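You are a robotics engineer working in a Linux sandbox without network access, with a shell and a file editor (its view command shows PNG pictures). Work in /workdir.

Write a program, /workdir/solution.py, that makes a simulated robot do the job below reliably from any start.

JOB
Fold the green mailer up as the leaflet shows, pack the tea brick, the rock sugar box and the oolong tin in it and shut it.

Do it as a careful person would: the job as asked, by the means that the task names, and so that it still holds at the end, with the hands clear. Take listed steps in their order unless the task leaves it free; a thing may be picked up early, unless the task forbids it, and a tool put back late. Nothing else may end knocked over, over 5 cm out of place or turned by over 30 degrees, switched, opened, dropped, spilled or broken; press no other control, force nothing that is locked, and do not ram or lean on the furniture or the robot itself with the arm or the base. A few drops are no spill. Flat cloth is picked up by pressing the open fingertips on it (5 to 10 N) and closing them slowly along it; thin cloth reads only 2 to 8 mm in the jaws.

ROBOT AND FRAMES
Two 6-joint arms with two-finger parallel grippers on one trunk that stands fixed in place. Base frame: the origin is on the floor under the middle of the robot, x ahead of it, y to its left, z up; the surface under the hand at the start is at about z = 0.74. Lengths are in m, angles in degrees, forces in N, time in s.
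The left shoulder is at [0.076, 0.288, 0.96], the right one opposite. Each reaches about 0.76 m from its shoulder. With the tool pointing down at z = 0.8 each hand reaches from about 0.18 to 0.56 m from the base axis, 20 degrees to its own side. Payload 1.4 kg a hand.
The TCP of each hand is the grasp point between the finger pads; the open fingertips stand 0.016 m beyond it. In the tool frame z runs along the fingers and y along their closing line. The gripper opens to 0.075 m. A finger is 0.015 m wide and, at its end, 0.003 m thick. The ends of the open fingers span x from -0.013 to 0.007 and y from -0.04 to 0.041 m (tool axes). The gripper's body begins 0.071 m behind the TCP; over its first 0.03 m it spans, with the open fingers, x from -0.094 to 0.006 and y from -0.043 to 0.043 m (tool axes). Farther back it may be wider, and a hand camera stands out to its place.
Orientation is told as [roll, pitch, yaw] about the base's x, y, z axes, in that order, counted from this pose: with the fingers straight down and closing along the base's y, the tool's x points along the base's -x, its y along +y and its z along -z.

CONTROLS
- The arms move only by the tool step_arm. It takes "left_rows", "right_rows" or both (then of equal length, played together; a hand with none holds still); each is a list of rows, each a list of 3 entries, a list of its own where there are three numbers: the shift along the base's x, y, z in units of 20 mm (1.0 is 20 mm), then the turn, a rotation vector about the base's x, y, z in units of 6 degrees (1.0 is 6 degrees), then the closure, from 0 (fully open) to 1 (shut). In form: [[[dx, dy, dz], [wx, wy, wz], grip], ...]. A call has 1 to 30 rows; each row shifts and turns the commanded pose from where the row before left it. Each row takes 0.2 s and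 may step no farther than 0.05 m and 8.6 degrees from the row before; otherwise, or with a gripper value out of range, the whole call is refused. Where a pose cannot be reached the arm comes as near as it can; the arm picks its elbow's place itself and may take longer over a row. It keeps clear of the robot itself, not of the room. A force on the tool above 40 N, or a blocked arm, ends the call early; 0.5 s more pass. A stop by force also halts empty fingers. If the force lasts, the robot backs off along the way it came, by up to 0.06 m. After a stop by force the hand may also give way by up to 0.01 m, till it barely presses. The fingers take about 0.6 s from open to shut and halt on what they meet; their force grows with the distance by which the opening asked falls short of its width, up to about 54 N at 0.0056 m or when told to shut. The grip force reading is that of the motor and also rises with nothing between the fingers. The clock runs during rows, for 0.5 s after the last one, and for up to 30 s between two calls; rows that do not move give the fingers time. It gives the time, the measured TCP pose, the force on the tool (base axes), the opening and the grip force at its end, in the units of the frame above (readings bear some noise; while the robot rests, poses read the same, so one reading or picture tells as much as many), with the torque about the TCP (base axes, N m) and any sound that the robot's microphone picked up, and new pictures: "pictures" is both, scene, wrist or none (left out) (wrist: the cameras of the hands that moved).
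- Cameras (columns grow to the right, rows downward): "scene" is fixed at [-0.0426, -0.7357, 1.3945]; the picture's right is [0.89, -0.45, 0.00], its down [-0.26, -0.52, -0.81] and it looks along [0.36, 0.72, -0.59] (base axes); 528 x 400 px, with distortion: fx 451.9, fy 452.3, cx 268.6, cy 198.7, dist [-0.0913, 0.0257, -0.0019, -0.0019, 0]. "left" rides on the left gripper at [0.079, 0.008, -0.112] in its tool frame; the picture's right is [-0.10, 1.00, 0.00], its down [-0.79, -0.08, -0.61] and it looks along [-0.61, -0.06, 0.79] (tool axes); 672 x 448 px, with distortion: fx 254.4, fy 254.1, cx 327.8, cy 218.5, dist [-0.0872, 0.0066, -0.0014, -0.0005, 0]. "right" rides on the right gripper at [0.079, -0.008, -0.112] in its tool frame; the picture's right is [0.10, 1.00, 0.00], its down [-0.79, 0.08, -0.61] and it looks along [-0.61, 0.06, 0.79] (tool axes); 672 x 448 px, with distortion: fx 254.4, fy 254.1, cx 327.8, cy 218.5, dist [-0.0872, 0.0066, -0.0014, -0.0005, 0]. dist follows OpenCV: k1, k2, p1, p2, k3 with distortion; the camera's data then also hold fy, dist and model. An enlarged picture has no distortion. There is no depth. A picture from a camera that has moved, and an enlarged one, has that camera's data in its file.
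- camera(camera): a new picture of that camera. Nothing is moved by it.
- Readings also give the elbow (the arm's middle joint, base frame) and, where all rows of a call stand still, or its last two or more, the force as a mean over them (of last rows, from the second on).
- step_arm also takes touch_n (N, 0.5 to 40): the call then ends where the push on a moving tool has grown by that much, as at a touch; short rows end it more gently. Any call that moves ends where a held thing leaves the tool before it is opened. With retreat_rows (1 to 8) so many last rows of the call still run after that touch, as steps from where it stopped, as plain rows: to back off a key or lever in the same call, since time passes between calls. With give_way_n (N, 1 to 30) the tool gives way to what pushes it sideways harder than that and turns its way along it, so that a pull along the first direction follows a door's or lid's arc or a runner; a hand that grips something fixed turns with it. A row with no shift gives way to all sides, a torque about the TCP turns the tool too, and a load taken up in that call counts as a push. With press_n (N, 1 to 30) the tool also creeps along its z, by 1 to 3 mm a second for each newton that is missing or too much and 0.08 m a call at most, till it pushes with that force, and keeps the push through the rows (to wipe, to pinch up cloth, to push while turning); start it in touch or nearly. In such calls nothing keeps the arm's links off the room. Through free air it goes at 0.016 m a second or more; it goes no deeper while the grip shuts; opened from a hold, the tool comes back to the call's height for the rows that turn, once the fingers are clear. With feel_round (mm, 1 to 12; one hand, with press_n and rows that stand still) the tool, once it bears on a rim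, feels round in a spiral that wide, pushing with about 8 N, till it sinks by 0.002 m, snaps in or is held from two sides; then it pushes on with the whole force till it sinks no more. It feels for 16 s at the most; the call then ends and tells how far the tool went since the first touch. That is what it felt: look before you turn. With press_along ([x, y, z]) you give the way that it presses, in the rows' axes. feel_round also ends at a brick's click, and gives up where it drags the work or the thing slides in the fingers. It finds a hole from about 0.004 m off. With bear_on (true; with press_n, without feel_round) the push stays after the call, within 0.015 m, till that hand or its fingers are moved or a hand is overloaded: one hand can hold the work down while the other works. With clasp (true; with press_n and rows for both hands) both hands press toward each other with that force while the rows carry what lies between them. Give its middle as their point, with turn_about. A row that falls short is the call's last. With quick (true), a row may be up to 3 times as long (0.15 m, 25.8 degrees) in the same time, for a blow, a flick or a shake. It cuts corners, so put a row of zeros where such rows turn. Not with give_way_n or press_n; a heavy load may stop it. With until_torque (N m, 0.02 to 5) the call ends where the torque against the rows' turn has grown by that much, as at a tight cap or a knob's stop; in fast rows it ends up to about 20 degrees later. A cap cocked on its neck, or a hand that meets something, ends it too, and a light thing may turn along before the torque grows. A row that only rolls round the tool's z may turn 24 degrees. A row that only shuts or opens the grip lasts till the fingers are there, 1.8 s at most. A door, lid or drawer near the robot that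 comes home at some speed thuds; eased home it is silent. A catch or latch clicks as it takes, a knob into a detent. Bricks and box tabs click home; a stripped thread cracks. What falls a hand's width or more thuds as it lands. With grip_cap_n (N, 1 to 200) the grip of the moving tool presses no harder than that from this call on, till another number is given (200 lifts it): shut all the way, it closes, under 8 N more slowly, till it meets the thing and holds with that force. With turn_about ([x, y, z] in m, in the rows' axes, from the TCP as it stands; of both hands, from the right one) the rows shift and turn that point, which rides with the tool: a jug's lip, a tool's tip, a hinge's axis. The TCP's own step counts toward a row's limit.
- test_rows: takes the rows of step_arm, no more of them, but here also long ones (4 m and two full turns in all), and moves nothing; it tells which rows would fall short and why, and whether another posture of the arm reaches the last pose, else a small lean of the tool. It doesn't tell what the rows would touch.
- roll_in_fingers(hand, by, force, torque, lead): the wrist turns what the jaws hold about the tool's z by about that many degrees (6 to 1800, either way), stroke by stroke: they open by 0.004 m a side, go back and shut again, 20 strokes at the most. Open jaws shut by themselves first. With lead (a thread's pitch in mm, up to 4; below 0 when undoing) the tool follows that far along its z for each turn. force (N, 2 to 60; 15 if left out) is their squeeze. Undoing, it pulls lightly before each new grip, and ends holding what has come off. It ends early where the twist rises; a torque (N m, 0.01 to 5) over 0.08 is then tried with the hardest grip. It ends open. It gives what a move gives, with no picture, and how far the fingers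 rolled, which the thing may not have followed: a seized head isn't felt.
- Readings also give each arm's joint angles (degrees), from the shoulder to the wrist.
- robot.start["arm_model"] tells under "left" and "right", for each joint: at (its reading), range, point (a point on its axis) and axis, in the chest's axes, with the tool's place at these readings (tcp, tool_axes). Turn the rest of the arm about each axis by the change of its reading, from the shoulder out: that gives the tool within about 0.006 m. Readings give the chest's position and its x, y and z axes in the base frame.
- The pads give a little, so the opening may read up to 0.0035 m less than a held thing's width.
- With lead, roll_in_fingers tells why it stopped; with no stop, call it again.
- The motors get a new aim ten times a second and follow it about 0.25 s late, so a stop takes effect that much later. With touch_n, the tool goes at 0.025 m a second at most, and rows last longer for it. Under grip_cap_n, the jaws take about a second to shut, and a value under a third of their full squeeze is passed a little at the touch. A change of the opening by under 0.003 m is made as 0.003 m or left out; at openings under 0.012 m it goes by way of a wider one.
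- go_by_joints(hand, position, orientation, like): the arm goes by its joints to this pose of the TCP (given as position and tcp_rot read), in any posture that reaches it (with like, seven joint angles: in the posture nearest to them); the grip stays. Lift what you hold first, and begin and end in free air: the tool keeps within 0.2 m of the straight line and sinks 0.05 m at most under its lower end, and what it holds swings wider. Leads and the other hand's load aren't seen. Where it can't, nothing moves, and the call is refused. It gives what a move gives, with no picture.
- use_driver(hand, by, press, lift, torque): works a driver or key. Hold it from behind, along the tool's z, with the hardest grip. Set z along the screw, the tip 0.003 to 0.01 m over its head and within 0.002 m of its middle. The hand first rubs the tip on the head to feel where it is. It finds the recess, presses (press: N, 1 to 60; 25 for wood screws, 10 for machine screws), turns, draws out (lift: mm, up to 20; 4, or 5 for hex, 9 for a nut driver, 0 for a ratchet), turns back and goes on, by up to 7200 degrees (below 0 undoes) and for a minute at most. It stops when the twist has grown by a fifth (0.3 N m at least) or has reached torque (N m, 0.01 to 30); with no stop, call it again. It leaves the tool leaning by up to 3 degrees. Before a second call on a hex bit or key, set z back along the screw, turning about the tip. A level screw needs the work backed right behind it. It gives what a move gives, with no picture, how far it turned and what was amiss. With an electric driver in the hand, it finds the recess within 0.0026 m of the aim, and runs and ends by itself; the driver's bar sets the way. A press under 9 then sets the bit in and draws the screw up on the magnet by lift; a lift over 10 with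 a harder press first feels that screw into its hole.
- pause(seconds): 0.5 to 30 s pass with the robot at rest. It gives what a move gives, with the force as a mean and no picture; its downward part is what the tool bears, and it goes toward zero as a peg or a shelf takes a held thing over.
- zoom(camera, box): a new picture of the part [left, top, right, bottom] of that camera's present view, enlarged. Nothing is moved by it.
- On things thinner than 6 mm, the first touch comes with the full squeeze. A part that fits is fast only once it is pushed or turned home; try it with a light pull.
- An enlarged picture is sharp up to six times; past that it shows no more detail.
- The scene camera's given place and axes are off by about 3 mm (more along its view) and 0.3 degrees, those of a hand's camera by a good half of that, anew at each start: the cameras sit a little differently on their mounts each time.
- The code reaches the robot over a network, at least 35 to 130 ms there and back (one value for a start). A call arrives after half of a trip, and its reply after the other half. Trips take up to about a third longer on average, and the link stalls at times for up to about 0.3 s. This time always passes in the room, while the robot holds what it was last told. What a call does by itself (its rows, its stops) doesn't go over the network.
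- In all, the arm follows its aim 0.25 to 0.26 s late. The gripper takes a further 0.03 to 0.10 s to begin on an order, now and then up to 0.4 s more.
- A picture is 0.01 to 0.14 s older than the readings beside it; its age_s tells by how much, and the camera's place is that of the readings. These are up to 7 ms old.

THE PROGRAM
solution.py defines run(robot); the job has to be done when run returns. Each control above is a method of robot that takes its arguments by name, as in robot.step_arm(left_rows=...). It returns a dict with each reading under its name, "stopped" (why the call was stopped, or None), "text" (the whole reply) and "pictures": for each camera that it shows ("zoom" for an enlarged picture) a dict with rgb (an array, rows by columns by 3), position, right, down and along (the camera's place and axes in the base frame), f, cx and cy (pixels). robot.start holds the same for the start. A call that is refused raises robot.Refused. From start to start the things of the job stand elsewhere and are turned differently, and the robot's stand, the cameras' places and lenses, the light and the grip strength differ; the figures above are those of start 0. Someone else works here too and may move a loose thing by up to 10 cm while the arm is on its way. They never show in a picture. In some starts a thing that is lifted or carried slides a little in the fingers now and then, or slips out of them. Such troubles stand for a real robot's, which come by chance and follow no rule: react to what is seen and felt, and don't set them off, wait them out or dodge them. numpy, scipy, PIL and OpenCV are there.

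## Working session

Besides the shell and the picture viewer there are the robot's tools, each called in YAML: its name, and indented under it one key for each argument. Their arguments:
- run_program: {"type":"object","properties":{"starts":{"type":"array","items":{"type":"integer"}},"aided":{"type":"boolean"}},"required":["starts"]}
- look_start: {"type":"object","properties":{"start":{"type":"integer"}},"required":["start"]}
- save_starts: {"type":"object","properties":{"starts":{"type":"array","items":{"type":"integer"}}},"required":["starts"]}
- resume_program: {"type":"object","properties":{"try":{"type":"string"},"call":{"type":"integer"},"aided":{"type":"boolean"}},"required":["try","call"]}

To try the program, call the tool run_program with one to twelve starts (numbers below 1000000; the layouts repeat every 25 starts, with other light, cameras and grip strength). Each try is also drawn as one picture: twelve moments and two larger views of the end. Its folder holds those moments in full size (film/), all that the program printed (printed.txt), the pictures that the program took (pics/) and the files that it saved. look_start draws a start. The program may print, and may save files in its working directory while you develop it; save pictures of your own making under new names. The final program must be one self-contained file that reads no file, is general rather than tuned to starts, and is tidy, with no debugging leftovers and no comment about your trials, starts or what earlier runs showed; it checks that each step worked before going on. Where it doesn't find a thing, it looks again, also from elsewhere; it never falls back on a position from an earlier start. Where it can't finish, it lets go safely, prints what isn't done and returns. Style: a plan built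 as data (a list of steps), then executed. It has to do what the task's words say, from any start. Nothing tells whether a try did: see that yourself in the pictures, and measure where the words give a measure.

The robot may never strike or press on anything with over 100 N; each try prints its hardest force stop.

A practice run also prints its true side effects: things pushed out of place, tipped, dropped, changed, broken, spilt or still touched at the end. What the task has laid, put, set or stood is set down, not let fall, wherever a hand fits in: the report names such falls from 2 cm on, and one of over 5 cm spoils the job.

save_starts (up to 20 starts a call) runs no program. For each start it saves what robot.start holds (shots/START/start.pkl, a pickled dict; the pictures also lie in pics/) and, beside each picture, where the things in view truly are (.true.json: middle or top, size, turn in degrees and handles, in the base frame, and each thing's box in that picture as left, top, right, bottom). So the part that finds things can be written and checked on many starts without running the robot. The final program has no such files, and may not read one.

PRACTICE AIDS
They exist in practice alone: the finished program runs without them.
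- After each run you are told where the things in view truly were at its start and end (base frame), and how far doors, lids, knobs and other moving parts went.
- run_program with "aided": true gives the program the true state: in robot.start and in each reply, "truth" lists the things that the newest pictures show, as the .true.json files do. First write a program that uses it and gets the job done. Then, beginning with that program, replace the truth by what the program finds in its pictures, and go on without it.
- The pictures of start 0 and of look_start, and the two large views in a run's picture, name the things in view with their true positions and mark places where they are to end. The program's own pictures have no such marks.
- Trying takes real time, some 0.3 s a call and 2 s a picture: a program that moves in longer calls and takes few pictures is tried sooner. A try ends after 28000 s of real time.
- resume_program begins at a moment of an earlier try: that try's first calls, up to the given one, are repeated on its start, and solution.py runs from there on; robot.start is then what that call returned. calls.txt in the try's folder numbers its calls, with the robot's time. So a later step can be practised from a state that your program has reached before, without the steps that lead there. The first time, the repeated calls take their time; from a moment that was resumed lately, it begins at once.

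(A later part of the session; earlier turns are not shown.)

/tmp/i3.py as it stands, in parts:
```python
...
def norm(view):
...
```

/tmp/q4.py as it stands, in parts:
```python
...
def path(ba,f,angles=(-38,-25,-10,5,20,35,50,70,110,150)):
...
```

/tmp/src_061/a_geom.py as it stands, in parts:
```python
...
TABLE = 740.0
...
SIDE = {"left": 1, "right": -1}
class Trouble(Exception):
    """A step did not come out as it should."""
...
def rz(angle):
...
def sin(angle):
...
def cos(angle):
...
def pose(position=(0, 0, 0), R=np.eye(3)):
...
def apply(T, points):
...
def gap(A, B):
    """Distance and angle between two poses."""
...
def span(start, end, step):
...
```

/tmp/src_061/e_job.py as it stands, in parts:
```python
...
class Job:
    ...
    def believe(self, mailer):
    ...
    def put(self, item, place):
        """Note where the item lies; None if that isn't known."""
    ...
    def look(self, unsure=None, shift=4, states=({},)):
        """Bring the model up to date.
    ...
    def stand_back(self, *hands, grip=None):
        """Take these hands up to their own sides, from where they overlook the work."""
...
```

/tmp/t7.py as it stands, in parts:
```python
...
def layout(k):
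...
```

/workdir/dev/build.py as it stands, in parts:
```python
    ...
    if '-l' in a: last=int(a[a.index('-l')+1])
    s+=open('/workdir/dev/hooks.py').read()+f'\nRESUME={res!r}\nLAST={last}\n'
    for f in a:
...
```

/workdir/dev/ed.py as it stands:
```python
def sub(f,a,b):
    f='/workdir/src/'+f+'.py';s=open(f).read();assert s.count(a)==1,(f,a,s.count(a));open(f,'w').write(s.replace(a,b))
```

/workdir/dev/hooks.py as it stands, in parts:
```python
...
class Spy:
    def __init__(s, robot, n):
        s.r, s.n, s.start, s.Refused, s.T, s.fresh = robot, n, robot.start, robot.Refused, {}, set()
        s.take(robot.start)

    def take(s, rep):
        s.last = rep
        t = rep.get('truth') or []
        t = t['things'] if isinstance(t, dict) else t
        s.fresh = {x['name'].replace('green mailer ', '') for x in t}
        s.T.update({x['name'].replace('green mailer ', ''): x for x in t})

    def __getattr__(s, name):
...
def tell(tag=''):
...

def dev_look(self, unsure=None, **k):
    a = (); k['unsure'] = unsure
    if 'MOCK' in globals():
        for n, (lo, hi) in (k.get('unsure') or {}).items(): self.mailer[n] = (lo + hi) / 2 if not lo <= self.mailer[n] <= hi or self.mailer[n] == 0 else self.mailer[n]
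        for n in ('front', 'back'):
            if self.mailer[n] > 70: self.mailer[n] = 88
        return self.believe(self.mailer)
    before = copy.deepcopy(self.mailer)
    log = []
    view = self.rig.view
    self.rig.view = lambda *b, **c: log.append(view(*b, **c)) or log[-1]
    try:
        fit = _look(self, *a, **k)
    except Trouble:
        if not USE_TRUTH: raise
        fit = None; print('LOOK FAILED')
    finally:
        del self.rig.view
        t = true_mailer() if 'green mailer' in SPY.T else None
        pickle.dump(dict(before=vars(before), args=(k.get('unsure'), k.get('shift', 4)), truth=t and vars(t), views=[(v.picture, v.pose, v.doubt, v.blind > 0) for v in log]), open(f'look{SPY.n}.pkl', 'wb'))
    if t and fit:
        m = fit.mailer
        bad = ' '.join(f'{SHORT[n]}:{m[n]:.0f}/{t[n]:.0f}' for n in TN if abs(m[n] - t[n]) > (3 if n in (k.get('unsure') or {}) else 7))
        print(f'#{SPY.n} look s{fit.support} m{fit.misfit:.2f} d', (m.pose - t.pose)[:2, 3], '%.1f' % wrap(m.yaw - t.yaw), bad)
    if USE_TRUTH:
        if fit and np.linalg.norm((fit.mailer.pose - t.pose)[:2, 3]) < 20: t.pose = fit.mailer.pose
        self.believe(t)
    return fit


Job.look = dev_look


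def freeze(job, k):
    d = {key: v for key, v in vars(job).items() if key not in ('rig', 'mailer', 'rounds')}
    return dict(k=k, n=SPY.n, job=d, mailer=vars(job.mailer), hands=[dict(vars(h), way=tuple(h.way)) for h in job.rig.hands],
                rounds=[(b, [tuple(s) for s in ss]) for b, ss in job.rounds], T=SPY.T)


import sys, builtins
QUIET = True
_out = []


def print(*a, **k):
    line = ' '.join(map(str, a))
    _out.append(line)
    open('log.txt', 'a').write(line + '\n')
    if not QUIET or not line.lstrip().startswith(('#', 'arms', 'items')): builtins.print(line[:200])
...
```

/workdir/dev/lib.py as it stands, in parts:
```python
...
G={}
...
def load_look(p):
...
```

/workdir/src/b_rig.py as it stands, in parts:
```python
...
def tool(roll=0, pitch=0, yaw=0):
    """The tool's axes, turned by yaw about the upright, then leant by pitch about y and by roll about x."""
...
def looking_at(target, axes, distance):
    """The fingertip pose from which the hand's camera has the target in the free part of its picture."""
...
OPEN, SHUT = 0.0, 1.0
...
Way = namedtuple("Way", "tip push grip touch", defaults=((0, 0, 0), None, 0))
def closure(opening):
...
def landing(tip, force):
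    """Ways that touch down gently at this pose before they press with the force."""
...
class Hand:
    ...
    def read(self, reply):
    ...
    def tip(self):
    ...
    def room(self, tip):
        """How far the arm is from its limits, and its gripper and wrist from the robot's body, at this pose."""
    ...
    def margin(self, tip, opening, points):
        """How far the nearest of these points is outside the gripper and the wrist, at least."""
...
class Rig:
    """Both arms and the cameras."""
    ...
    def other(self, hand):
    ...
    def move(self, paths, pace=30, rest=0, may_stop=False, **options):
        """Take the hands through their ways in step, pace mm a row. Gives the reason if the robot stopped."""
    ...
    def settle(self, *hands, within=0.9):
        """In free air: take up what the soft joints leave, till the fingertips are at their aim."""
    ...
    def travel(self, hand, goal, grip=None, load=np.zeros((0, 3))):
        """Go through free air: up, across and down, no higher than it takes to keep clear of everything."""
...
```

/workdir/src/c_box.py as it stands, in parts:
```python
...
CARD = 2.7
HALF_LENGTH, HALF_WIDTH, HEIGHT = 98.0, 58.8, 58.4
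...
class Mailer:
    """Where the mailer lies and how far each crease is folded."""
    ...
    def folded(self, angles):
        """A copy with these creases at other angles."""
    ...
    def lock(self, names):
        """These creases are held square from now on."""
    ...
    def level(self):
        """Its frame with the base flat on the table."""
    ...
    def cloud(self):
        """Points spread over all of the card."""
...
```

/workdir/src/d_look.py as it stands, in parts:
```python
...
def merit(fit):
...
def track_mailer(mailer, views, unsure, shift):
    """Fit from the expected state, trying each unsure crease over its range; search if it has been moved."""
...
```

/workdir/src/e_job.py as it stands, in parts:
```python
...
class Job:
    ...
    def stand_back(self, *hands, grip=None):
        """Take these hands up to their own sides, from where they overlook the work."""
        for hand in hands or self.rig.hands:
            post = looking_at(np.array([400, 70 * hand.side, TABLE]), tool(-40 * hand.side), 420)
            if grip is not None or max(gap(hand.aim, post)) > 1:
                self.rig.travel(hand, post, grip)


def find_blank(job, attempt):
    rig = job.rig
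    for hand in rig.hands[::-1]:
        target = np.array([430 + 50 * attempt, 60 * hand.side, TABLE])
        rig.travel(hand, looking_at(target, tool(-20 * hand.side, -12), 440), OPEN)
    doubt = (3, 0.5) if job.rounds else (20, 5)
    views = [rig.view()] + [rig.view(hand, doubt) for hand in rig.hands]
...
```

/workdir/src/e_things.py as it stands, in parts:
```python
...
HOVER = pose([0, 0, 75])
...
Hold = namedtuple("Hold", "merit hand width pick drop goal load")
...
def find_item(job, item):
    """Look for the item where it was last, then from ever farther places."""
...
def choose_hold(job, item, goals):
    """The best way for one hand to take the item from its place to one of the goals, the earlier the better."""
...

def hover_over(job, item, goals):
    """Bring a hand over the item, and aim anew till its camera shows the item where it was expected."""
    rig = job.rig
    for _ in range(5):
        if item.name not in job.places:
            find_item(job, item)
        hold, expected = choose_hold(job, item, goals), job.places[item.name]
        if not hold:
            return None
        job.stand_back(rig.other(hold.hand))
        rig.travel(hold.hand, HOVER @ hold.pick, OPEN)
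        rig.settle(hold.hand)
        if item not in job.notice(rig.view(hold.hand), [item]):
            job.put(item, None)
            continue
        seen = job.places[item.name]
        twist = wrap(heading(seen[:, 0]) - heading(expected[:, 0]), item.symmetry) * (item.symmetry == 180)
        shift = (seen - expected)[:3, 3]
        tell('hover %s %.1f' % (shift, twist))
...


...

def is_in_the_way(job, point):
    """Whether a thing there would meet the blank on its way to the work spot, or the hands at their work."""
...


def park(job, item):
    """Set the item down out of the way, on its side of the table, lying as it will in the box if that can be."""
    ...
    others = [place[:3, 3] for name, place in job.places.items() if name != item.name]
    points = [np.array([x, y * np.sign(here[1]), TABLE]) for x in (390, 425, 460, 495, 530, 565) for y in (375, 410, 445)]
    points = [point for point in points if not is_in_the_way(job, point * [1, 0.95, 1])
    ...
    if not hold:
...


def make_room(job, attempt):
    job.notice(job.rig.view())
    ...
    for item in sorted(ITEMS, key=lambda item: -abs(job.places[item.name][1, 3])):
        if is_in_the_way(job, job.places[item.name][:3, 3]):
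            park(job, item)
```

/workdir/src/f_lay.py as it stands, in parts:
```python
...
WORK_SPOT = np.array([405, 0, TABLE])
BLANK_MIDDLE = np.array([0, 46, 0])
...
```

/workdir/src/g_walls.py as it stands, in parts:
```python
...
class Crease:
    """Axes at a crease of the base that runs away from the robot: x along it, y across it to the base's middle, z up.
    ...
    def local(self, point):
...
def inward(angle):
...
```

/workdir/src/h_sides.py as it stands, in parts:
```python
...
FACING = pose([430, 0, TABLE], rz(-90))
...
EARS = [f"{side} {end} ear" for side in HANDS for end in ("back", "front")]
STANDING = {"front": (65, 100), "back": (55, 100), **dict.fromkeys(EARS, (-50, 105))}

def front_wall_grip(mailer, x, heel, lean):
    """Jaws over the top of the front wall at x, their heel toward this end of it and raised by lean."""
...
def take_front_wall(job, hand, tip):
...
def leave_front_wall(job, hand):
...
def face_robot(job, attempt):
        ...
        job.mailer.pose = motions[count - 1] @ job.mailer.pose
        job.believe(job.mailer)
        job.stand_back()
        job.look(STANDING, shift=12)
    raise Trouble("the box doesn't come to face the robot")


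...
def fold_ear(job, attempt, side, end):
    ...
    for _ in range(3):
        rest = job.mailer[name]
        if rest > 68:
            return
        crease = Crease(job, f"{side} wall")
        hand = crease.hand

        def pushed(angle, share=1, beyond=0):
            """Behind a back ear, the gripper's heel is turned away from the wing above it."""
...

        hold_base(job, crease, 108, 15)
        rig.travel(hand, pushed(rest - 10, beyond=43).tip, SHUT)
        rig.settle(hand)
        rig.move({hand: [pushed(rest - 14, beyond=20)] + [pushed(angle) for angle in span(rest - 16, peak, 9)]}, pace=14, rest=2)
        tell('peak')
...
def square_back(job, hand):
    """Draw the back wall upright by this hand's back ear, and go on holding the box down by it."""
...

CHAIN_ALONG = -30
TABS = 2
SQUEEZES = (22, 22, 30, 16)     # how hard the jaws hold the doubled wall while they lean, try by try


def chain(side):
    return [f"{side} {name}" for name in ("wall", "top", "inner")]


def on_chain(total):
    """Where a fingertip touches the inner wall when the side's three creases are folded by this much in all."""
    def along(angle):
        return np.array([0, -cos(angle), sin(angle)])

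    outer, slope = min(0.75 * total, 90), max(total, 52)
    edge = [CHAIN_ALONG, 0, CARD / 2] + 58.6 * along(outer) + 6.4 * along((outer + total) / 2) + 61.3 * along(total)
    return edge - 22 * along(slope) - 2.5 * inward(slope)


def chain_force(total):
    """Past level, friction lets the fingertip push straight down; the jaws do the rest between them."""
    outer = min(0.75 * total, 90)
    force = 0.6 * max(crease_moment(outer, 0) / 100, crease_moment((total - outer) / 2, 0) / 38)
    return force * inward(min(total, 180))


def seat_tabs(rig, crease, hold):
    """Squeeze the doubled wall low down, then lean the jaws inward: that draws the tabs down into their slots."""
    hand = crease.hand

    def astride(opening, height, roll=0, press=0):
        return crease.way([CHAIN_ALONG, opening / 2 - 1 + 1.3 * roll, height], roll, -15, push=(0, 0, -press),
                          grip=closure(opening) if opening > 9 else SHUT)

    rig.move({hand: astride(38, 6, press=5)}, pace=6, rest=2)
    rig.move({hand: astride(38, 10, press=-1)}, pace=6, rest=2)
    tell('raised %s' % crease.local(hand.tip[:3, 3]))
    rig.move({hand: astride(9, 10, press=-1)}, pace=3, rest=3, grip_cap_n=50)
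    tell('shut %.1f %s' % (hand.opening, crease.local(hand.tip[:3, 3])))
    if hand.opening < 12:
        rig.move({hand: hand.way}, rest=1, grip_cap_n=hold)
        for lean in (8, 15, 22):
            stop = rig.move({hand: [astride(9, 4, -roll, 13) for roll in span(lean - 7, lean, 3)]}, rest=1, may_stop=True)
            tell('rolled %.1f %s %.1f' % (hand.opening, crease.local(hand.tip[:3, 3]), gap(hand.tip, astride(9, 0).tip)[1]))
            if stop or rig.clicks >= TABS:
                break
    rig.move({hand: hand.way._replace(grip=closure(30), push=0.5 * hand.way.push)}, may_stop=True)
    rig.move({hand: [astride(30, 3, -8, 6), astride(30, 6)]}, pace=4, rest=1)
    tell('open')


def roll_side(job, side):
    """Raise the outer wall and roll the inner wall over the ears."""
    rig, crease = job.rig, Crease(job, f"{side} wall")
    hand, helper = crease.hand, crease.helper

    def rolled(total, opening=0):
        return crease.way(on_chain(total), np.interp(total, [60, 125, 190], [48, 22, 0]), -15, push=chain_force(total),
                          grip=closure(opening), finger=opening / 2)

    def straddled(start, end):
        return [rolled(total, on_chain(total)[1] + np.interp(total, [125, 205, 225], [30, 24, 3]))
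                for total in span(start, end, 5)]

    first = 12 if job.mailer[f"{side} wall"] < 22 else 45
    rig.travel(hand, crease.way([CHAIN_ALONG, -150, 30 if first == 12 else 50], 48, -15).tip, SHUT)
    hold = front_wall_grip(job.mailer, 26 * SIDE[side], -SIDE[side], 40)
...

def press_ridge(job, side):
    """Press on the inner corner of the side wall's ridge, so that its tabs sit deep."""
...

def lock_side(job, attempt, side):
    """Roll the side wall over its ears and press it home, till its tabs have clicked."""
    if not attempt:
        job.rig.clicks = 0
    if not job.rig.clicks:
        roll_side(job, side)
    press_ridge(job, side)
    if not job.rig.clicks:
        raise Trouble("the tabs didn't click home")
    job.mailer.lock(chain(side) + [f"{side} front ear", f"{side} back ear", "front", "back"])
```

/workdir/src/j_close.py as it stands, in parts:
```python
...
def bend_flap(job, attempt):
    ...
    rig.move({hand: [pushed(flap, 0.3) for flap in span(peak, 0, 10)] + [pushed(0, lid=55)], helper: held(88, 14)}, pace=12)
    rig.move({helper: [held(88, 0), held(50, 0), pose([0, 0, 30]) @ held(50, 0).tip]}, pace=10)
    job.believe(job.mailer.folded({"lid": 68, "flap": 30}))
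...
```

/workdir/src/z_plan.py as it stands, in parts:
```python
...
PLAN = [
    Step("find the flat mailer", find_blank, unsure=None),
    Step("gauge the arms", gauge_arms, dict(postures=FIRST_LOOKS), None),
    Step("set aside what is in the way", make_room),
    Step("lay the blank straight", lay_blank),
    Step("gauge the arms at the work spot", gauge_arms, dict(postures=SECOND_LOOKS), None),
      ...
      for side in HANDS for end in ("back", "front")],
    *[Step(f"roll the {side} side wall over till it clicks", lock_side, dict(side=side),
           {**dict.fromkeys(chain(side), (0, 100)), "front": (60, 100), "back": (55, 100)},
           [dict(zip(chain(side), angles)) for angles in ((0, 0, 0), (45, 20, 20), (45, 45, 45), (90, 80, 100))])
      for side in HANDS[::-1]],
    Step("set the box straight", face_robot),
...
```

```bash
cd /workdir && python3 - <<'E'
import sys,re;sys.path.insert(0,'dev')
from ed import sub
s=open('src/e_things.py').read()
a=s.index('def is_in_the_way');b=s.index('def park')
s=s[:a]+'''def is_in_the_way(job, point, first=0):
    """Whether a thing there would meet the hands at their work, or the blank from this far on its way to the work spot."""
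    shift = WORK_SPOT - apply(job.mailer.pose, BLANK_MIDDLE)
    card, shares = job.mailer.cloud(), np.linspace(first / max(first, np.linalg.norm(shift), 1), 1, 6)
    swept = min(np.linalg.norm(card + share * shift - point, axis=1).min() for share in shares)
    return swept < 55 or np.linalg.norm(point - WORK_SPOT - [10, 0, 0]) < 335


'''+s[b:]
open('src/e_things.py','w').write(s)
sub('e_things','for y in (375, 410, 445)]','for y in (375, 410, 445, 480)]')
sub('e_things','if is_in_the_way(job, job.places[item.name][:3, 3]):','if is_in_the_way(job, job.places[item.name][:3, 3], first=30):')
E
cat > /tmp/t8.py <<'E'
import sys;sys.path.insert(0,'dev');sys.path.insert(0,'/tmp')
from t7 import *
rng=np.random.default_rng(int(sys.argv[1]));noise=float(sys.argv[2])
def hover_over(job,item,goals): return choose_hold(job,item,goals) if goals else None
def carry(job,item,hold,slide=None):
    out.append(f'{item.name.split()[-1]}->{hold.goal[:2,3].astype(int)} m{hold.merit:.0f}');job.put(item,hold.goal)
G.update(hover_over=hover_over,carry=carry)
for k in range(25):
    j=layout(k);out=[];j.notice=lambda *a:None;j.rig.view=lambda:None
    for n in j.places:
        for _ in range(50):
            p=pose([*rng.normal(0,noise,2),0])@j.places[n]
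            if np.linalg.norm(j.mailer.cloud()-p[:3,3],axis=1).min()>38 and all(np.linalg.norm((p-q)[:3,3])>80 for m,q in j.places.items() if m!=n): j.places[n]=p;break
    try:
        make_room(j,0)
        j.mailer=Mailer(FACING.copy());j.mailer.lock(['front','back']+EARS+chain('left')+chain('right'))
        for st in PLAN[17:20]:
            it=st.settings['item'];level=j.mailer.level()
            h=choose_hold(j,it,[level @ pose([st.settings['along'], a, CARD], rz(90)) for a in (0, 6)])
            if not h:
                out.append('P');park(j,it);h=choose_hold(j,it,[level @ pose([st.settings['along'], a, CARD], rz(90)) for a in (0, 6)])
            if not h: raise Trouble('no pack '+it.name)
            out.append(f'{h.merit:.0f}');j.put(it,pose(st.settings['slide']*level[:3,0])@h.goal)
    except Trouble as t: out.append('FAIL '+str(t)+str({n:p[:2,3].round() for n,p in j.places.items()}))
    print(k,*out,flush=True)
E
(OMP_NUM_THREADS=1 timeout 560 python3 /tmp/t8.py 0 10 > /tmp/o1.txt &  OMP_NUM_THREADS=1 timeout 560 python3 /tmp/t8.py 1 45 > /tmp/o2.txt; wait); cat /tmp/o1.txt; grep -c . /tmp/o2.txt; grep "FAIL\|P" /tmp/o2.txt
```

```text
0 brick->[ 460 -375] m-13 -18 -16 -27
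1 tin->[390 375] m-14 box->[ 495 -375] m-11 -18 -16 -26
2 box->[ 390 -375] m-11 brick->[ 495 -375] m-12 -18 -16 -26
3 tin->[390 375] m-14 brick->[ 390 -375] m-12 box->[ 495 -375] m-19 -18 -16 -26
4 tin->[390 375] m-14 brick->[ 390 -375] m-12 box->[ 495 -375] m-11 -18 -16 -26
5 box->[ 390 -375] m-11 tin->[390 375] m-14 brick->[ 495 -375] m-14 -18 -16 -26
6 brick->[ 390 -375] m-12 tin->[390 375] m-14 -18 -16 -26
7 tin->[390 375] m-14 brick->[ 390 -375] m-12 box->[ 495 -375] m-12 -18 -16 -26
8 brick->[ 390 -375] m-12 tin->[390 375] m-14 -18 -41 -26
9 tin->[390 375] m-14 P brick->[ 390 -375] m-17 -18 -17 -26
10 brick->[ 390 -375] m-12 tin->[390 375] m-15 -18 -16 -26
11 box->[ 530 -375] m-11 tin->[390 375] m-14 -18 -16 -26
12 box->[ 390 -375] m-11 brick->[ 495 -375] m-13 -18 -16 -26
13 brick->[ 390 -445] m-14 tin->[390 375] m-14 -18 -16 -26
14 box->[ 495 -375] m-12 tin->[390 375] m-14 -18 -16 -26
15 brick->[ 390 -375] m-12 tin->[390 375] m-14 -18 P box->[ 390 -375] m-18 -16 -26
16 tin->[390 375] m-14 -20 -17 -26
17 -18 -16 -26
18 box->[ 390 -375] m-11 brick->[ 495 -375] m-12 -18 -16 -26
19 tin->[390 375] m-14 -18 -16 -26
20 tin->[390 375] m-14 -18 -18 -26
21 brick->[ 390 -375] m-12 box->[ 495 -375] m-11 tin->[390 375] m-14 -18 -16 -26
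22 P brick->[ 390 -410] m-12 -18 -16 -26
23 box->[ 390 -375] m-11 tin->[390 375] m-14 -18 -16 -26
24 tin->[390 375] m-14 P FAIL the tea brick can't be set aside{'tea brick': array([ 633., -332.]), 'rock sugar box': array([ 313., -469.]), 'oolong tin': array([390., 375.])}
25
1 box->[ 460 -375] m-11 P brick->[ 390 -445] m-12 -18 -16 -26
6 tin->[390 375] m-14 P brick->[ 390 -375] m-12 -18 -16 -26
8 tin->[390 375] m-14 -18 P box->[ 390 -375] m-27 -16 -26
9 tin->[390 375] m-14 P FAIL the tea brick can't be set aside{'tea brick': array([ 197., -497.]), 'rock sugar box': array([ 344., -527.]), 'oolong tin': array([390., 375.])}
12 box->[ 390 -375] m-11 P brick->[ 495 -375] m-21 -18 -16 -26
13 brick->[ 390 -445] m-14 tin->[390 375] m-14 -18 P box->[ 390 -375] m-18 -16 -26
15 tin->[390 375] m-14 brick->[ 390 -375] m-12 -18 P box->[ 390 -375] m-19 -16 -26
16 tin->[390 375] m-14 P FAIL the tea brick can't be set aside{'tea brick': array([ 213., -422.]), 'rock sugar box': array([ 608., -533.]), 'oolong tin': array([390., 375.])}
17 P brick->[ 495 -410] m-15 -18 -16 -26
24 tin->[390 375] m-14 P FAIL the tea brick can't be set aside{'tea brick': array([ 610., -386.]), 'rock sugar box': array([ 343., -457.]), 'oolong tin': array([390., 375.])}
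```

```bash
cd /workdir && python3 - <<'E'
import sys,re;sys.path.insert(0,'dev')
from ed import sub
sub('e_things','''def hover_over(job, item, goals):
    """Bring a hand over the item, and aim anew till its camera shows the item where it was expected."""''','''def choose_press(job, item, goals):
    """A way for shut fingertips on the item's top to slide it some way toward the first goal."""
    things, place = job.things(without=item), job.places[item.name]
    hand, way = job.rig.left if place[1, 3] > 0 else job.rig.right, (goals[0] - place)[:3, 3]
    for swerve, pitch, yaw in product((0, 30, -30, 60, -60), (0, -15, 15, -30, -42, -52), (0, -90 * hand.side)):
        shift = rz(swerve) @ way * 75 / np.linalg.norm(way)
        tips = [pose(place[:3, 3] + share * shift + [0, 0, item.size[2]], tool(0, pitch, yaw)) for share in (0, 0.5, 1)]
        if all(min(hand.room(tip), hand.room(HOVER @ tip), hand.margin(tip, 0, things) - 5) > 3 for tip in tips) and all(
                np.linalg.norm((things - tip[:3, 3])[:, :2], axis=1).min() > 48 for tip in tips[1:]):
            return Hold(0, hand, 0, tips[0], tips[-1], pose(shift) @ place, None)
    return None


def hover_over(job, item, goals, choose=choose_hold):
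    """Bring a hand over the item, and aim anew till its camera shows the item where it was expected."""''')
sub('e_things','hold, expected = choose_hold(job, item, goals), job.places[item.name]','hold, expected = choose(job, item, goals), job.places[item.name]')
s=open('src/e_things.py').read()
a=s.index('def park');b=s.index('def make_room')
s=s[:a]+'''def draw_in(job, item):
    """Slide an item that the jaws can't get at toward the middle of its hand's reach."""
    rig = job.rig
    hold = hover_over(job, item, [pose([440, 400 * np.sign(job.places[item.name][1, 3]), TABLE])], choose_press)
    if not hold:
        raise Trouble(f"the {item.name} is out of reach")
    hand, shift = hold.hand, (hold.drop - hold.pick)[:3, 3]
    rig.move({hand: Way(pose([0, 0, 22]) @ hold.pick, grip=SHUT)}, pace=20, rest=1)
    rig.settle(hand)
    rig.move({hand: landing(hold.pick, 4)}, pace=8, rest=1)
    rig.move({hand: [Way(tip, 2 * shift / np.linalg.norm(shift) - [0, 0, 4]) for tip in (hold.pick, hold.drop)]}, pace=10, rest=1)
    rig.move({hand: [hold.drop, HOVER @ hold.drop]}, pace=20)
    job.put(item, hold.goal)
    find_item(job, item)


def park(job, item):
    """Set the item down out of the way, on its side of the table, lying as it will in the box if that can be."""
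    for _ in range(3):
        here = job.places[item.name][:3, 3]
        others = [place[:3, 3] for name, place in job.places.items() if name != item.name]
        points = [np.array([x, y * np.sign(here[1]), TABLE]) for x in range(390, 570, 35) for y in range(375, 490, 35)]
        points = [point for point in points if not is_in_the_way(job, point * [1, 0.95, 1])
                  and all(np.linalg.norm(point - other) > 92 for other in others)]
        points.sort(key=lambda point: abs(point[1]) + abs(point[0] - 400) / 3)
        hold = hover_over(job, item, [pose(point, rz(yaw)) for yaw in (0, 45, 135, 90) for point in points[:3]])
        if hold:
            return carry(job, item, hold)
        draw_in(job, item)
    raise Trouble(f"the {item.name} can't be set aside")


'''+s[b:]
open('src/e_things.py','w').write(s)
s=open('/tmp/t8.py').read()
s=s.replace("G.update(hover_over=hover_over,carry=carry)",'''def draw_in(job,item):
    h=choose_press(job,item,[pose([440, 400 * np.sign(job.places[item.name][1, 3]), TABLE])])
    if not h: raise Trouble('nodraw')
    out.append(f'DRAW {job.places[item.name][:2,3].round()}->{h.goal[:2,3].round()} z{h.pick[:3,2].round(1)}');job.put(item,h.goal)
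G.update(hover_over=hover_over,carry=carry,draw_in=draw_in)''')
open('/tmp/t8.py','w').write(s)
E
(OMP_NUM_THREADS=1 timeout 560 python3 /tmp/t8.py 0 10 > /tmp/o1.txt &  OMP_NUM_THREADS=1 timeout 560 python3 /tmp/t8.py 1 45 > /tmp/o2.txt; wait); grep "FAIL\|DRAW" /tmp/o1.txt /tmp/o2.txt
```

```text
/tmp/o1.txt:24 tin->[390 375] m-14 P DRAW [ 633. -332.]->[ 562. -357.] z[ 0.3  0.  -1. ] brick->[ 390 -375] m-13 -18 -16 -26
/tmp/o2.txt:9 tin->[390 375] m-14 P DRAW [ 197. -497.]->[ 266. -469.] z[-0.3  0.  -1. ] brick->[ 390 -375] m-13 -18 -17 -26
/tmp/o2.txt:16 tin->[390 375] m-14 P DRAW [ 213. -422.]->[ 288. -415.] z[-0.3  0.  -1. ] brick->[ 390 -375] m-12 -18 P box->[ 390 -375] m-30 -16 -26
/tmp/o2.txt:24 tin->[390 375] m-14 P DRAW [ 610. -386.]->[ 535. -392.] z[ 0.3  0.  -1. ] brick->[ 390 -375] m-12 -18 -16 -26
```

```bash
cd /workdir && cat > /tmp/t9.py <<'E'
import sys,re,os;sys.path.insert(0,'dev')
from lib import *
globals().update(G)
for run in sys.argv[1:]:
    log=open(f'runs/{run}/log.txt').read().split('\n')
    for i,l in enumerate(log):
        if ' peak T' not in l: continue
        k=next((x for x in log[i:] if ' look ' in x),None);st=next((x for x in log[i:] if re.search(r'\] fold the',x)),None)
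        if not k or not st: continue
        name=re.search(r'fold the (.*) in',st).group(1)
        m,args,t,vs=load_look(f'runs/{run}/look{k.split()[0][1:]}.pkl')
        fits=[track_mailer(m.folded({name:a}),vs,STANDING,4) for a in (80,-30 if 'front' in name else -5)]
        print(run,k.split()[0],name,'true %.0f'%t[name],*['%.0f m%.0f'%(f.mailer[name],merit(f)) for f in fits],flush=True)
E
(OMP_NUM_THREADS=1 timeout 560 python3 /tmp/t9.py 068_start15 068_start13 068_start12 068_start5 071_start5 071_start6 071_start9 > /tmp/o1.txt &  OMP_NUM_THREADS=1 timeout 560 python3 /tmp/t9.py 071_start1{1,2,3,5,7,8,9} 071_start20 > /tmp/o2.txt; wait); cat /tmp/o1.txt /tmp/o2.txt | awk '{d=$7-$9; if (d>8||d<-8||$7-$6>10||$6-$7>10) print}' | head -0; cat /tmp/o1.txt /tmp/o2.txt | python3 -c "
import sys
n=0
for l in sys.stdin:
    w=l.split();t,a,b=float(w[6]),float(w[7]),float(w[9]);n+=1
    if max(abs(a-t),abs(b-t))>9: print(l.strip())
print(n)"
```

```text
068_start15 #257 left back ear true 77 87 m408 41 m387
068_start15 #300 right front ear true -37 105 m375 -34 m380
068_start15 #312 right front ear true -35 103 m386 -32 m369
068_start13 #380 right front ear true 84 80 m429 1 m433
071_start5 #293 left front ear true 82 81 m390 -30 m350
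071_start9 #265 left front ear true 82 77 m485 -1 m526
071_start11 #318 right front ear true 81 76 m454 11 m468
071_start15 #253 left back ear true 78 87 m390 88 m383
071_start15 #267 left front ear true 83 77 m396 -1 m379
071_start18 #320 right front ear true 80 75 m495 2 m442
071_start20 #250 right front ear true 81 76 m424 9 m426
63
```

```bash
cd /workdir && cat dev/clr.py; grep -n -B6 -A6 "other arm" runs/068_start4/log.txt | cut -c1-220
```

```text
"""Signed clearance between gripper and card panels (dev)."""
import numpy as np
from scipy.spatial import ConvexHull
class Clear:
    def __init__(s,G):
        s.G=G;g=np.mgrid[-224:225:2.5,-117:285:2.5].reshape(2,-1).T;k=G['panel_at'](g)
        s.flat,s.k=g[k>=0],k[k>=0];s.cache={}
    def card(s,m):
        F=m.frames()[s.k];return np.einsum('nij,nj->ni',F[:,:3,:2],s.flat)+F[:,:3,2]*1.35+F[:,:3,3]
    def parts(s,opening):
        G=s.G;o=round(opening)
        if o not in s.cache:
            P=[j for p in G['FINGER'] for j in G['jaws'](p,o)]+G['PALM'];s.cache[o]=(P,[np.unique(np.round(ConvexHull(p).equations,5),axis=0) for p in P])
        return s.cache[o]
    def __call__(s,m,tip,opening=0,skip=(),pts=None):
        G=s.G;P,E=s.parts(opening);p=G['apply'](G['inverse'](tip),s.card(m) if pts is None else pts)
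        d=np.array([(p@e[:,:3].T+e[:,3]).max(1) for e in E])-1.35
        out={}
        for i,pn in enumerate(G['PANELS']):
            if pn.name not in skip:
                dd=d[:,s.k==i];j=dd.min(1).argmin();out[pn.name]=(dd[j].min(),'ffFFPMC'[j])
        if 'table' not in skip: out['table']=(min(G['apply'](tip,q)[:,2].min() for q in P[2:])-740,'t')
        return out
    def show(s,o,lim=8): return ' '.join(f'{n}:{v:.0f}{c}' for n,(v,c) in sorted(o.items(),key=lambda x:x[1][0]) if v<lim)
    def pair(s,a,oa,b,ob):
        G=s.G;Pa,_=s.parts(oa);_,Eb=s.parts(ob)
        p=G['apply'](G['inverse'](b)@a,np.vstack([G['filled'](q) for q in Pa]))
        return min((p@e[:,:3].T+e[:,3]).max(1).min() for e in Eb), np.linalg.norm(G['apply'](a,[-43,0,-136])-G['apply'](b,[-43,0,-136]))
115-#531 lid down T@432,-5,-91 li=88
116-#532 lid free T@432,-5,-91 li=63
117-#537 look s579 m0.21 d [-4.  12.4] 1.8 
118-#537 [20] tuck the lid's wings in (1s) @428,7,-89 | T@432,-5,-91
119-#540 held T@432,-5,-91 li=88
120-#542 peak [ 1.5 -8.5  1.6] T@438,-4,-88 fr=91 li=87 fl=46
121:  #544 left hand out of reach, approached as far as the arm can: row 3 (row 3: the arm would meet the other arm; shor
122:bend the flap: the arm stopped: row 3 (row 3: the arm would meet the other arm; short by 0.005 m and 1.0 degrees)
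123-#554 look s500 m0.20 d [-2.5 12.3] 2.0 
124-#556 held T@437,-4,-88 li=88 fl=19
125-#558 peak [ 1.7 -7.6  1.6] T@445,-3,-83 li=86 fl=49
126-#566 look s498 m0.23 d [-2.6 11.1] 1.9 
127-#566 [21] bend the flap (2s) @441,8,-81 | T@444,-3,-83 li=69 fl=22
128-   items  brick[48.6  2.1 12. ]y-89t0 box[ 4.2  1.5 13. ]y-89t0 tin[-43.2   1.3  13. ]y72t0
```

```bash
cd /workdir && python3 - <<'E'
import sys,re;sys.path.insert(0,'dev')
from ed import sub
sub('e_job','''                self.rig.travel(hand, post, grip)

''','''                self.rig.travel(hand, post, grip)

    def peer(self, hand):
        """Have this hand look closely at its own side of the box, and the other one from afar."""
        self.stand_back(self.rig.other(hand))
        target = apply(self.mailer.level(), [-HALF_LENGTH * hand.side, -10, 30])
        self.rig.travel(hand, looking_at(target, tool(-28 * hand.side, -4), 270))

''')
sub('h_sides','''        rest = job.mailer[name]
        if rest > 68:
            return
''','''        rest = job.mailer[name]
        if rest > 68:
            return
        first = rest if rest > 30 else min(rest, BENT_BACK[end])
''')
sub('h_sides','''        rig.travel(hand, pushed(rest - 10, beyond=43).tip, SHUT)
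        rig.settle(hand)
        rig.move({hand: [pushed(rest - 14, beyond=20)] + [pushed(angle) for angle in span(rest - 16, peak, 9)]}, pace=14, rest=2)''','''        rig.travel(hand, pushed(first - 10, beyond=43).tip, SHUT)
        rig.settle(hand)
        rig.move({hand: [pushed(first - 14, beyond=20)] + [pushed(angle) for angle in span(first - 16, peak, 9)]}, pace=14, rest=2)''')
sub('h_sides','''        job.believe(job.mailer)
        job.stand_back()
        job.look(STANDING)
''','''        job.believe(job.mailer)
        job.peer(hand)
        job.look(STANDING)
''')
sub('h_sides','''STANDING = {''','''BENT_BACK = {"front": -36, "back": -6}     # where over-folding their walls leaves the ears
STANDING = {''')
s=open('src/h_sides.py').read()
a=s.index('CHAIN_ALONG = -30');b=s.index('def chain_force')
s=s[:a]+'''CHAIN_ALONG = -30
TABS = 2
SQUEEZES = (22, 22, 30, 16)     # how hard the jaws hold the doubled wall while they lean, try by try
DOUBLED = (90, 80, 100)
CHAIN_STATES = ((0, 0, 0), (15, 45, 30), (45, 20, 20), (45, 40, 55), DOUBLED)


def chain(side):
    return [f"{side} {name}" for name in ("wall", "top", "inner")]


def chain_doubts(side):
    """What Job.look needs to know of a side that may have sprung open."""
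    return {**STANDING, **dict.fromkeys(chain(side), (0, 105))}, [dict(zip(chain(side), angles)) for angles in CHAIN_STATES]


def is_doubled(mailer, side):
    return sum(mailer[name] for name in chain(side)) > 225


def on_chain(total, rest):
    """Where a fingertip touches the inner wall when the side's three creases are folded by this much in all."""
    def along(angle):
        return np.array([0, -cos(angle), sin(angle)])

    outer, slope = np.clip(rest[0] + 0.75 * (total - sum(rest)), 0, 90), max(total, 52)
    edge = [CHAIN_ALONG, 0, CARD / 2] + 58.6 * along(outer) + 6.4 * along((outer + total) / 2) + 61.3 * along(total)
    return edge - 22 * along(slope) - 2.5 * inward(slope)


'''+s[b:]
a=s.index('def seat_tabs');b=s.index('def press_ridge')
s=s[:a]+'''def seat_tabs(rig, crease, hold):
    """Squeeze the doubled wall low down, then lean the jaws inward: that draws the tabs down into their slots.

    Gives whether the jaws met the doubled wall at all.
    """
    hand = crease.hand

    def astride(opening, height, roll=0, press=0):
        return crease.way([CHAIN_ALONG, opening / 2 - 1 + 1.3 * roll, height], roll, -15, push=(0, 0, -press),
                          grip=closure(opening) if opening > 9 else SHUT)

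    rig.move({hand: astride(38, 6, press=5)}, pace=6, rest=2)
    rig.move({hand: astride(38, 10, press=-1)}, pace=6, rest=2)
    tell('raised %s' % crease.local(hand.tip[:3, 3]))
    rig.move({hand: astride(9, 10, press=-1)}, pace=3, rest=3, grip_cap_n=50)
    tell('shut %.1f %s' % (hand.opening, crease.local(hand.tip[:3, 3])))
    squeezed = hand.opening
    if 6 < squeezed < 12:
        rig.move({hand: hand.way}, rest=1, grip_cap_n=hold)
        for lean in (8, 15, 22):
            stop = rig.move({hand: [astride(9, 4, -roll, 13) for roll in span(lean - 7, lean, 3)]}, rest=1, may_stop=True)
            tell('rolled %.1f %s %.1f' % (hand.opening, crease.local(hand.tip[:3, 3]), gap(hand.tip, astride(9, 0).tip)[1]))
            if stop or rig.clicks >= TABS:
                break
    rig.move({hand: hand.way._replace(grip=closure(30), push=0.5 * hand.way.push)}, may_stop=True)
    rig.move({hand: [astride(30, 3, -8, 6), astride(30, 6)]}, pace=4, rest=1)
    tell('open')
    return squeezed > 6


def roll_side(job, side):
    """Raise the outer wall and roll the inner wall over the ears."""
    rig, crease, doubled = job.rig, Crease(job, f"{side} wall"), is_doubled(job.mailer, side)
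    hand, helper = crease.hand, crease.helper
    rest = np.array([job.mailer[name] for name in chain(side)])
    flat = rest.sum() < 25
    rest *= not (flat or doubled)
    upright = min(rest.sum() + (94 - rest[0]) / 0.75, 200)
    poised = max(upright, 170)

    def rolled(total, opening=0):
        return crease.way(on_chain(total, rest), np.interp(total, [60, 125, 190], [48, 22, 0]), -15, push=chain_force(total),
                          grip=closure(opening), finger=opening / 2)

    def width(total):
        return on_chain(total, rest)[1] + np.interp(total, [125, 205, 225], [30, 24, 3])

    def straddled(start, end):
        return [rolled(total, width(total)) for total in span(start, end, 5)]

    if doubled:
        job.stand_back(helper)
        rig.travel(hand, rolled(poised, width(poised)).tip, closure(width(poised)))
    else:
        first = 12 if flat else rest.sum() - 15
        under = rolled(first).tip
        rig.travel(hand, crease.way([CHAIN_ALONG, -150, max(30, under[2, 3] - TABLE - 20 * flat)], 48, -15).tip, SHUT)
        hold = front_wall_grip(job.mailer, 26 * SIDE[side], -SIDE[side], 40)
        take_front_wall(job, helper, hold)
        job.mailer["front"] = 89
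        held = front_wall_grip(job.mailer, 26 * SIDE[side], -SIDE[side], 40)
        if flat:
            rig.move({helper: Way(pose([0, 0, 42]) @ hold, (0, 0, 0.5))}, pace=15)
        rig.move({hand: [pose(crease.axes @ [0, -25, 2]) @ under, under]}, pace=12, rest=1)
        tell('under')
        rig.move({helper: [hold, Way(held, (0, 0, -12))]}, pace=10, rest=1)
        rig.move({hand: [rolled(total) for total in span(first, upright, 7)]
                  + [rolled(upright, opening) for opening in span(0, width(upright), 9)] + straddled(upright, poised)}, pace=16)
        tell('170')
        rig.move({helper: held})
        leave_front_wall(job, helper)
    square_back(job, helper)
    tell('squared %s' % (helper.tip - helper.aim)[:3, 3])
    rig.move({hand: straddled(poised, 205)}, pace=16, rest=2)
    tell('205 %s' % (hand.tip - hand.aim)[:3, 3])
    rig.move({hand: straddled(205, 230)}, pace=8, rest=1)
    tell('230 %s' % (hand.tip - hand.aim)[:3, 3])
    for hold in SQUEEZES:
        if not seat_tabs(rig, crease, hold) or rig.clicks:
            break
    rest *= 0
    rig.move({hand: [way._replace(push=(0, 0, 0)) for way in straddled(230, 140)]}, pace=16)
    tell('up %s' % (helper.tip - helper.aim)[:3, 3])
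    rig.move({helper: Way(helper.aim, grip=closure(30))}, rest=1)
    rig.move({helper: helper.aim @ pose([0, 0, -45])}, pace=15)
    tell('free')
    job.believe(job.mailer.folded(dict(zip(chain(side), DOUBLED))))
    job.peer(hand)
    unsure, states = (STANDING, ({},)) if rig.clicks else chain_doubts(side)
    job.look(unsure, 12, states)


'''+s[b:]
a=s.index('def lock_side')
s=s[:a]+'''def lock_side(job, attempt, side):
    """Roll the side wall over its ears and press it home, till its tabs have clicked."""
    if not attempt:
        job.rig.clicks = 0
    if not job.rig.clicks:
        roll_side(job, side)
    if not job.rig.clicks and not is_doubled(job.mailer, side):
        raise Trouble("the inner wall sprang back")
    press_ridge(job, side)
    if not job.rig.clicks:
        raise Trouble("the tabs didn't click home")
    job.mailer.lock(chain(side) + [f"{side} front ear", f"{side} back ear", "front", "back"])


'''
open('src/h_sides.py','w').write(s)
sub('z_plan','''dict(side=side),
           {**dict.fromkeys(chain(side), (0, 100)), "front": (60, 100), "back": (55, 100)},
           [dict(zip(chain(side), angles)) for angles in ((0, 0, 0), (45, 20, 20), (45, 45, 45), (90, 80, 100))])
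''','''dict(side=side), *chain_doubts(side))
''')
sub('j_close','''    rig.move({helper: [held(88, 0), held(50, 0),''','''    rig.move({hand: pose([0, 60 * hand.side, 15]) @ hand.aim})
    rig.move({helper: [held(88, 0), held(50, 0),''')
s=open('dev/hooks.py').read()
s=s.replace('''        s.T.update({x['name'].replace('green mailer ', ''): x for x in t})
''','''        for x in t:
            o = s.T.get(x['name'])
            if o and x['name'] in ('green mailer', 'tea brick', 'rock sugar box', 'oolong tin') and 'JOB' in globals():
                d = np.linalg.norm(np.subtract(x['centre'], o['centre'])) * 1e3
                if d > 12 and (x['name'] != 'green mailer' and not s.held.get(x['name']) or min(h.tip[2, 3] for h in JOB.rig.hands) > 830 and x['name'] == 'green mailer'):
                    print(f"#{s.n} JUMP {x['name']} {o['centre']} -> {x['centre']}")
        s.T.update({x['name'].replace('green mailer ', ''): x for x in t})
''').replace("        s.take(robot.start)\n","        s.held = {}\n        s.take(robot.start)\n")
s=s.replace('''Job.look = dev_look
''','''Job.look = dev_look
_travel, _carry = Rig.travel, carry


def dev_travel(self, hand, *a, **k):
    _travel(self, hand, *a, **k)
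    d, t = gap(hand.tip, hand.aim)
    if d > 7 or t > 2: print(f'#{SPY.n} DRIFT {hand.name}', (hand.tip - hand.aim)[:3, 3], '%.1f' % t, hand.trim, SPY.last.get(hand.name + '_ft_force'))


def carry(job, item, *a, **k):
    SPY.held[item.name] = True
    _carry(job, item, *a, **k)
    SPY.held[item.name] = False


Rig.travel = dev_travel
''')
s=s.replace("def dev_look(self, unsure=None, **k):\n    a = (); k['unsure'] = unsure","def dev_look(self, unsure=None, shift=4, states=({},)):\n    a = (); k = dict(unsure=unsure, shift=shift, states=states)")
open('dev/hooks.py','w').write(s)
E
python3 dev/build.py; sed -n 1,60p dev/mock.py
```

```text
"""mock.py K : run solution.py on a perfect kinematic robot with drawn pictures (no physics)."""
import sys,pickle,os,json,glob,numpy as np
from scipy.spatial.transform import Rotation as Rot
import runpy
NS=runpy.run_path('/workdir/solution.py');globals().update({k:v for k,v in NS.items() if not k.startswith('__')});run.__globals__['MOCK']=True
class Mock:
    class Refused(Exception): pass
    def __init__(s,k):
        s.start=pickle.load(open(f'/workdir/shots/{k}/start.pkl','rb'));s.H={h:Hand(h,s.start) for h in HANDS}
        s.T={h:s.H[h].reading for h in HANDS};s.g={h:0 for h in HANDS};s.rows=0;s.pics=0
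        s.things={x['name']:x for f in glob.glob(f'/workdir/shots/{k}/pics/*.true.json') for x in json.load(open(f))['things']}
        if RESUME:
            for h,d in zip(HANDS,pickle.loads(base64.b64decode(RESUME))['hands']): s.T[h]=d['command'];s.g[h]=d['way'][2]
    def rep(s):
        r={'stopped':None,'text':''}
        for h in HANDS:
            r[h+'_position']=s.T[h][:3,3]/1e3;r[h+'_tcp_rot']=Rot.from_matrix(s.T[h][:3,:3]@DOWN).as_euler('xyz',degrees=True)
            r[h+'_gripper_width']=max(.075*(1-s.g[h]),.002);r[h+'_ft_force']=np.zeros(3)
        return r
    def step_arm(s,**k):
        for i in range(30):
            for h in HANDS:
                R=k.get(h+'_rows',[])
                if i<len(R):
                    d,w,s.g[h]=R[i];s.rows+=1
                    if np.linalg.norm(d)>2.5 or np.linalg.norm(w)*6>8.6: print('ROW TOO LONG',h,i,R[i])
                    s.T[h]=pose(s.T[h][:3,3]+20*np.array(d),turn(6*np.array(w))@s.T[h][:3,:3])
                    if joints_for(h,s.T[h])[1]<-1: print('LIMIT',h,joints_for(h,s.T[h]))
            d=np.linalg.norm(apply(s.T['left'],[-44,0,-120])-apply(s.T['right'],[-44,0,-120]))
            if CHECK and i<len(k.get('left_rows',k.get('right_rows'))): s.check()
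            if d<135 and i<len(k.get('left_rows',k.get('right_rows'))): print('CLOSE %.0f'%d,end=' ')
        return s.rep()
    def camera(s,camera):
        s.pics+=1;c=dict(s.start['pictures'][camera])
        if camera!='scene':
            W=s.T[camera]@s.H[camera].eye;c.update(position=W[:3,3]/1e3,right=W[:3,0],down=W[:3,1],along=W[:3,2])
        if DRAW:
            g=s.things['green mailer'];m=Mailer(pose([g['centre'][0]*1e3,g['centre'][1]*1e3,TABLE],rz(g['yaw'])))
            v=View(c,camera_pose(c),(1,1));im=np.full(c['rgb'].shape,170,np.uint8)
            for p,F in zip(PANELS,m.frames()):
                o=np.array([(*q[:2],CARD) for q in p.outline]);o=np.vstack([np.linspace(a,b,8) for a,b in zip(o,np.roll(o,-1,0))])
                cv2.fillPoly(im,[np.round(v.pixels(apply(F,o))*8).astype(np.int32)],(40,100,60),cv2.LINE_AA,3)
            c['rgb']=im
        return {'pictures':{camera:c}}
    def zoom(s,**k): return {'pictures':{'zoom':s.start['pictures']['scene']}}
    def __getattr__(s,n): return lambda **k:s.rep()
CHECK=False
DRAW=not RESUME;MOCK=True
os.chdir('/tmp')
for k in sys.argv[1:]:
    m=Mock(int(k));run(m);print('rows',m.rows,'pics',m.pics)
```

```bash
cd /workdir && echo "QUIET=False" > /tmp/q.py && python3 dev/build.py -r 071_start6 13 -l 16 /tmp/q.py && timeout 500 python3 dev/mock.py 6 2>&1 | grep -v "raised\|shut\|open\|rolled" | cut -c1-160 | tail -32; python3 dev/build.py
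```

```text
try 071_start6 call 311
#319 peak T@428,-6,-91 fr=81 ba=58 LFE=83 LBE=74 RFE=-37 RBE=78
#323 DRIFT left [2.3 0.  7.6] 0.5 [ 1.8 -0.2  4.9] [0. 0. 0.]
#324 [13] fold the right front ear in (0s) @433,1,-91 | T@428,-6,-91
#331 under T@428,-6,-91
#334 170 T@428,-6,-91
#345 squared [-20.7   9.3 -17.8] T@428,-6,-91
#346 205 [ -8.7  -8.5 -11.7] T@428,-6,-91
#347 230 [ -8.8  -8.4 -11.9] T@428,-6,-91
#353 up [-20.7   9.3 -17.8] T@428,-6,-91
#355 free T@428,-6,-91
#361 ridge [-43.6  -4.6 -58.6] T@428,-6,-91
roll the right side wall over till it clicks: the tabs didn't click home
#376 squared [-19.8   9.7 -17.1] T@428,-6,-91
#377 205 [-10.2  -8.6 -12.6] T@428,-6,-91
#378 230 [-10.4  -8.4 -12.9] T@428,-6,-91
#384 up [-19.8   9.7 -17.1] T@428,-6,-91
#386 free T@428,-6,-91
#392 ridge [-42.8  -3.8 -57. ] T@428,-6,-91
roll the right side wall over till it clicks: the tabs didn't click home
#408 squared [-19.8   9.7 -17.1] T@428,-6,-91
#409 205 [-10.2  -8.6 -12.6] T@428,-6,-91
#410 230 [-10.4  -8.4 -12.9] T@428,-6,-91
#416 up [-19.8   9.7 -17.1] T@428,-6,-91
#418 free T@428,-6,-91
#424 ridge [-42.8  -3.8 -57. ] T@428,-6,-91
roll the right side wall over till it clicks: the tabs didn't click home
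#429 [14] roll the right side wall over till it clicks (2s) @433,1,-91 | T@428,-6,-91
FAILED at 14 roll the right side wall over till it clicks
END fr=81 ba=58 LFE=83 LBE=74 RFE=-37 RBE=78
rows 1078 pics 0
```

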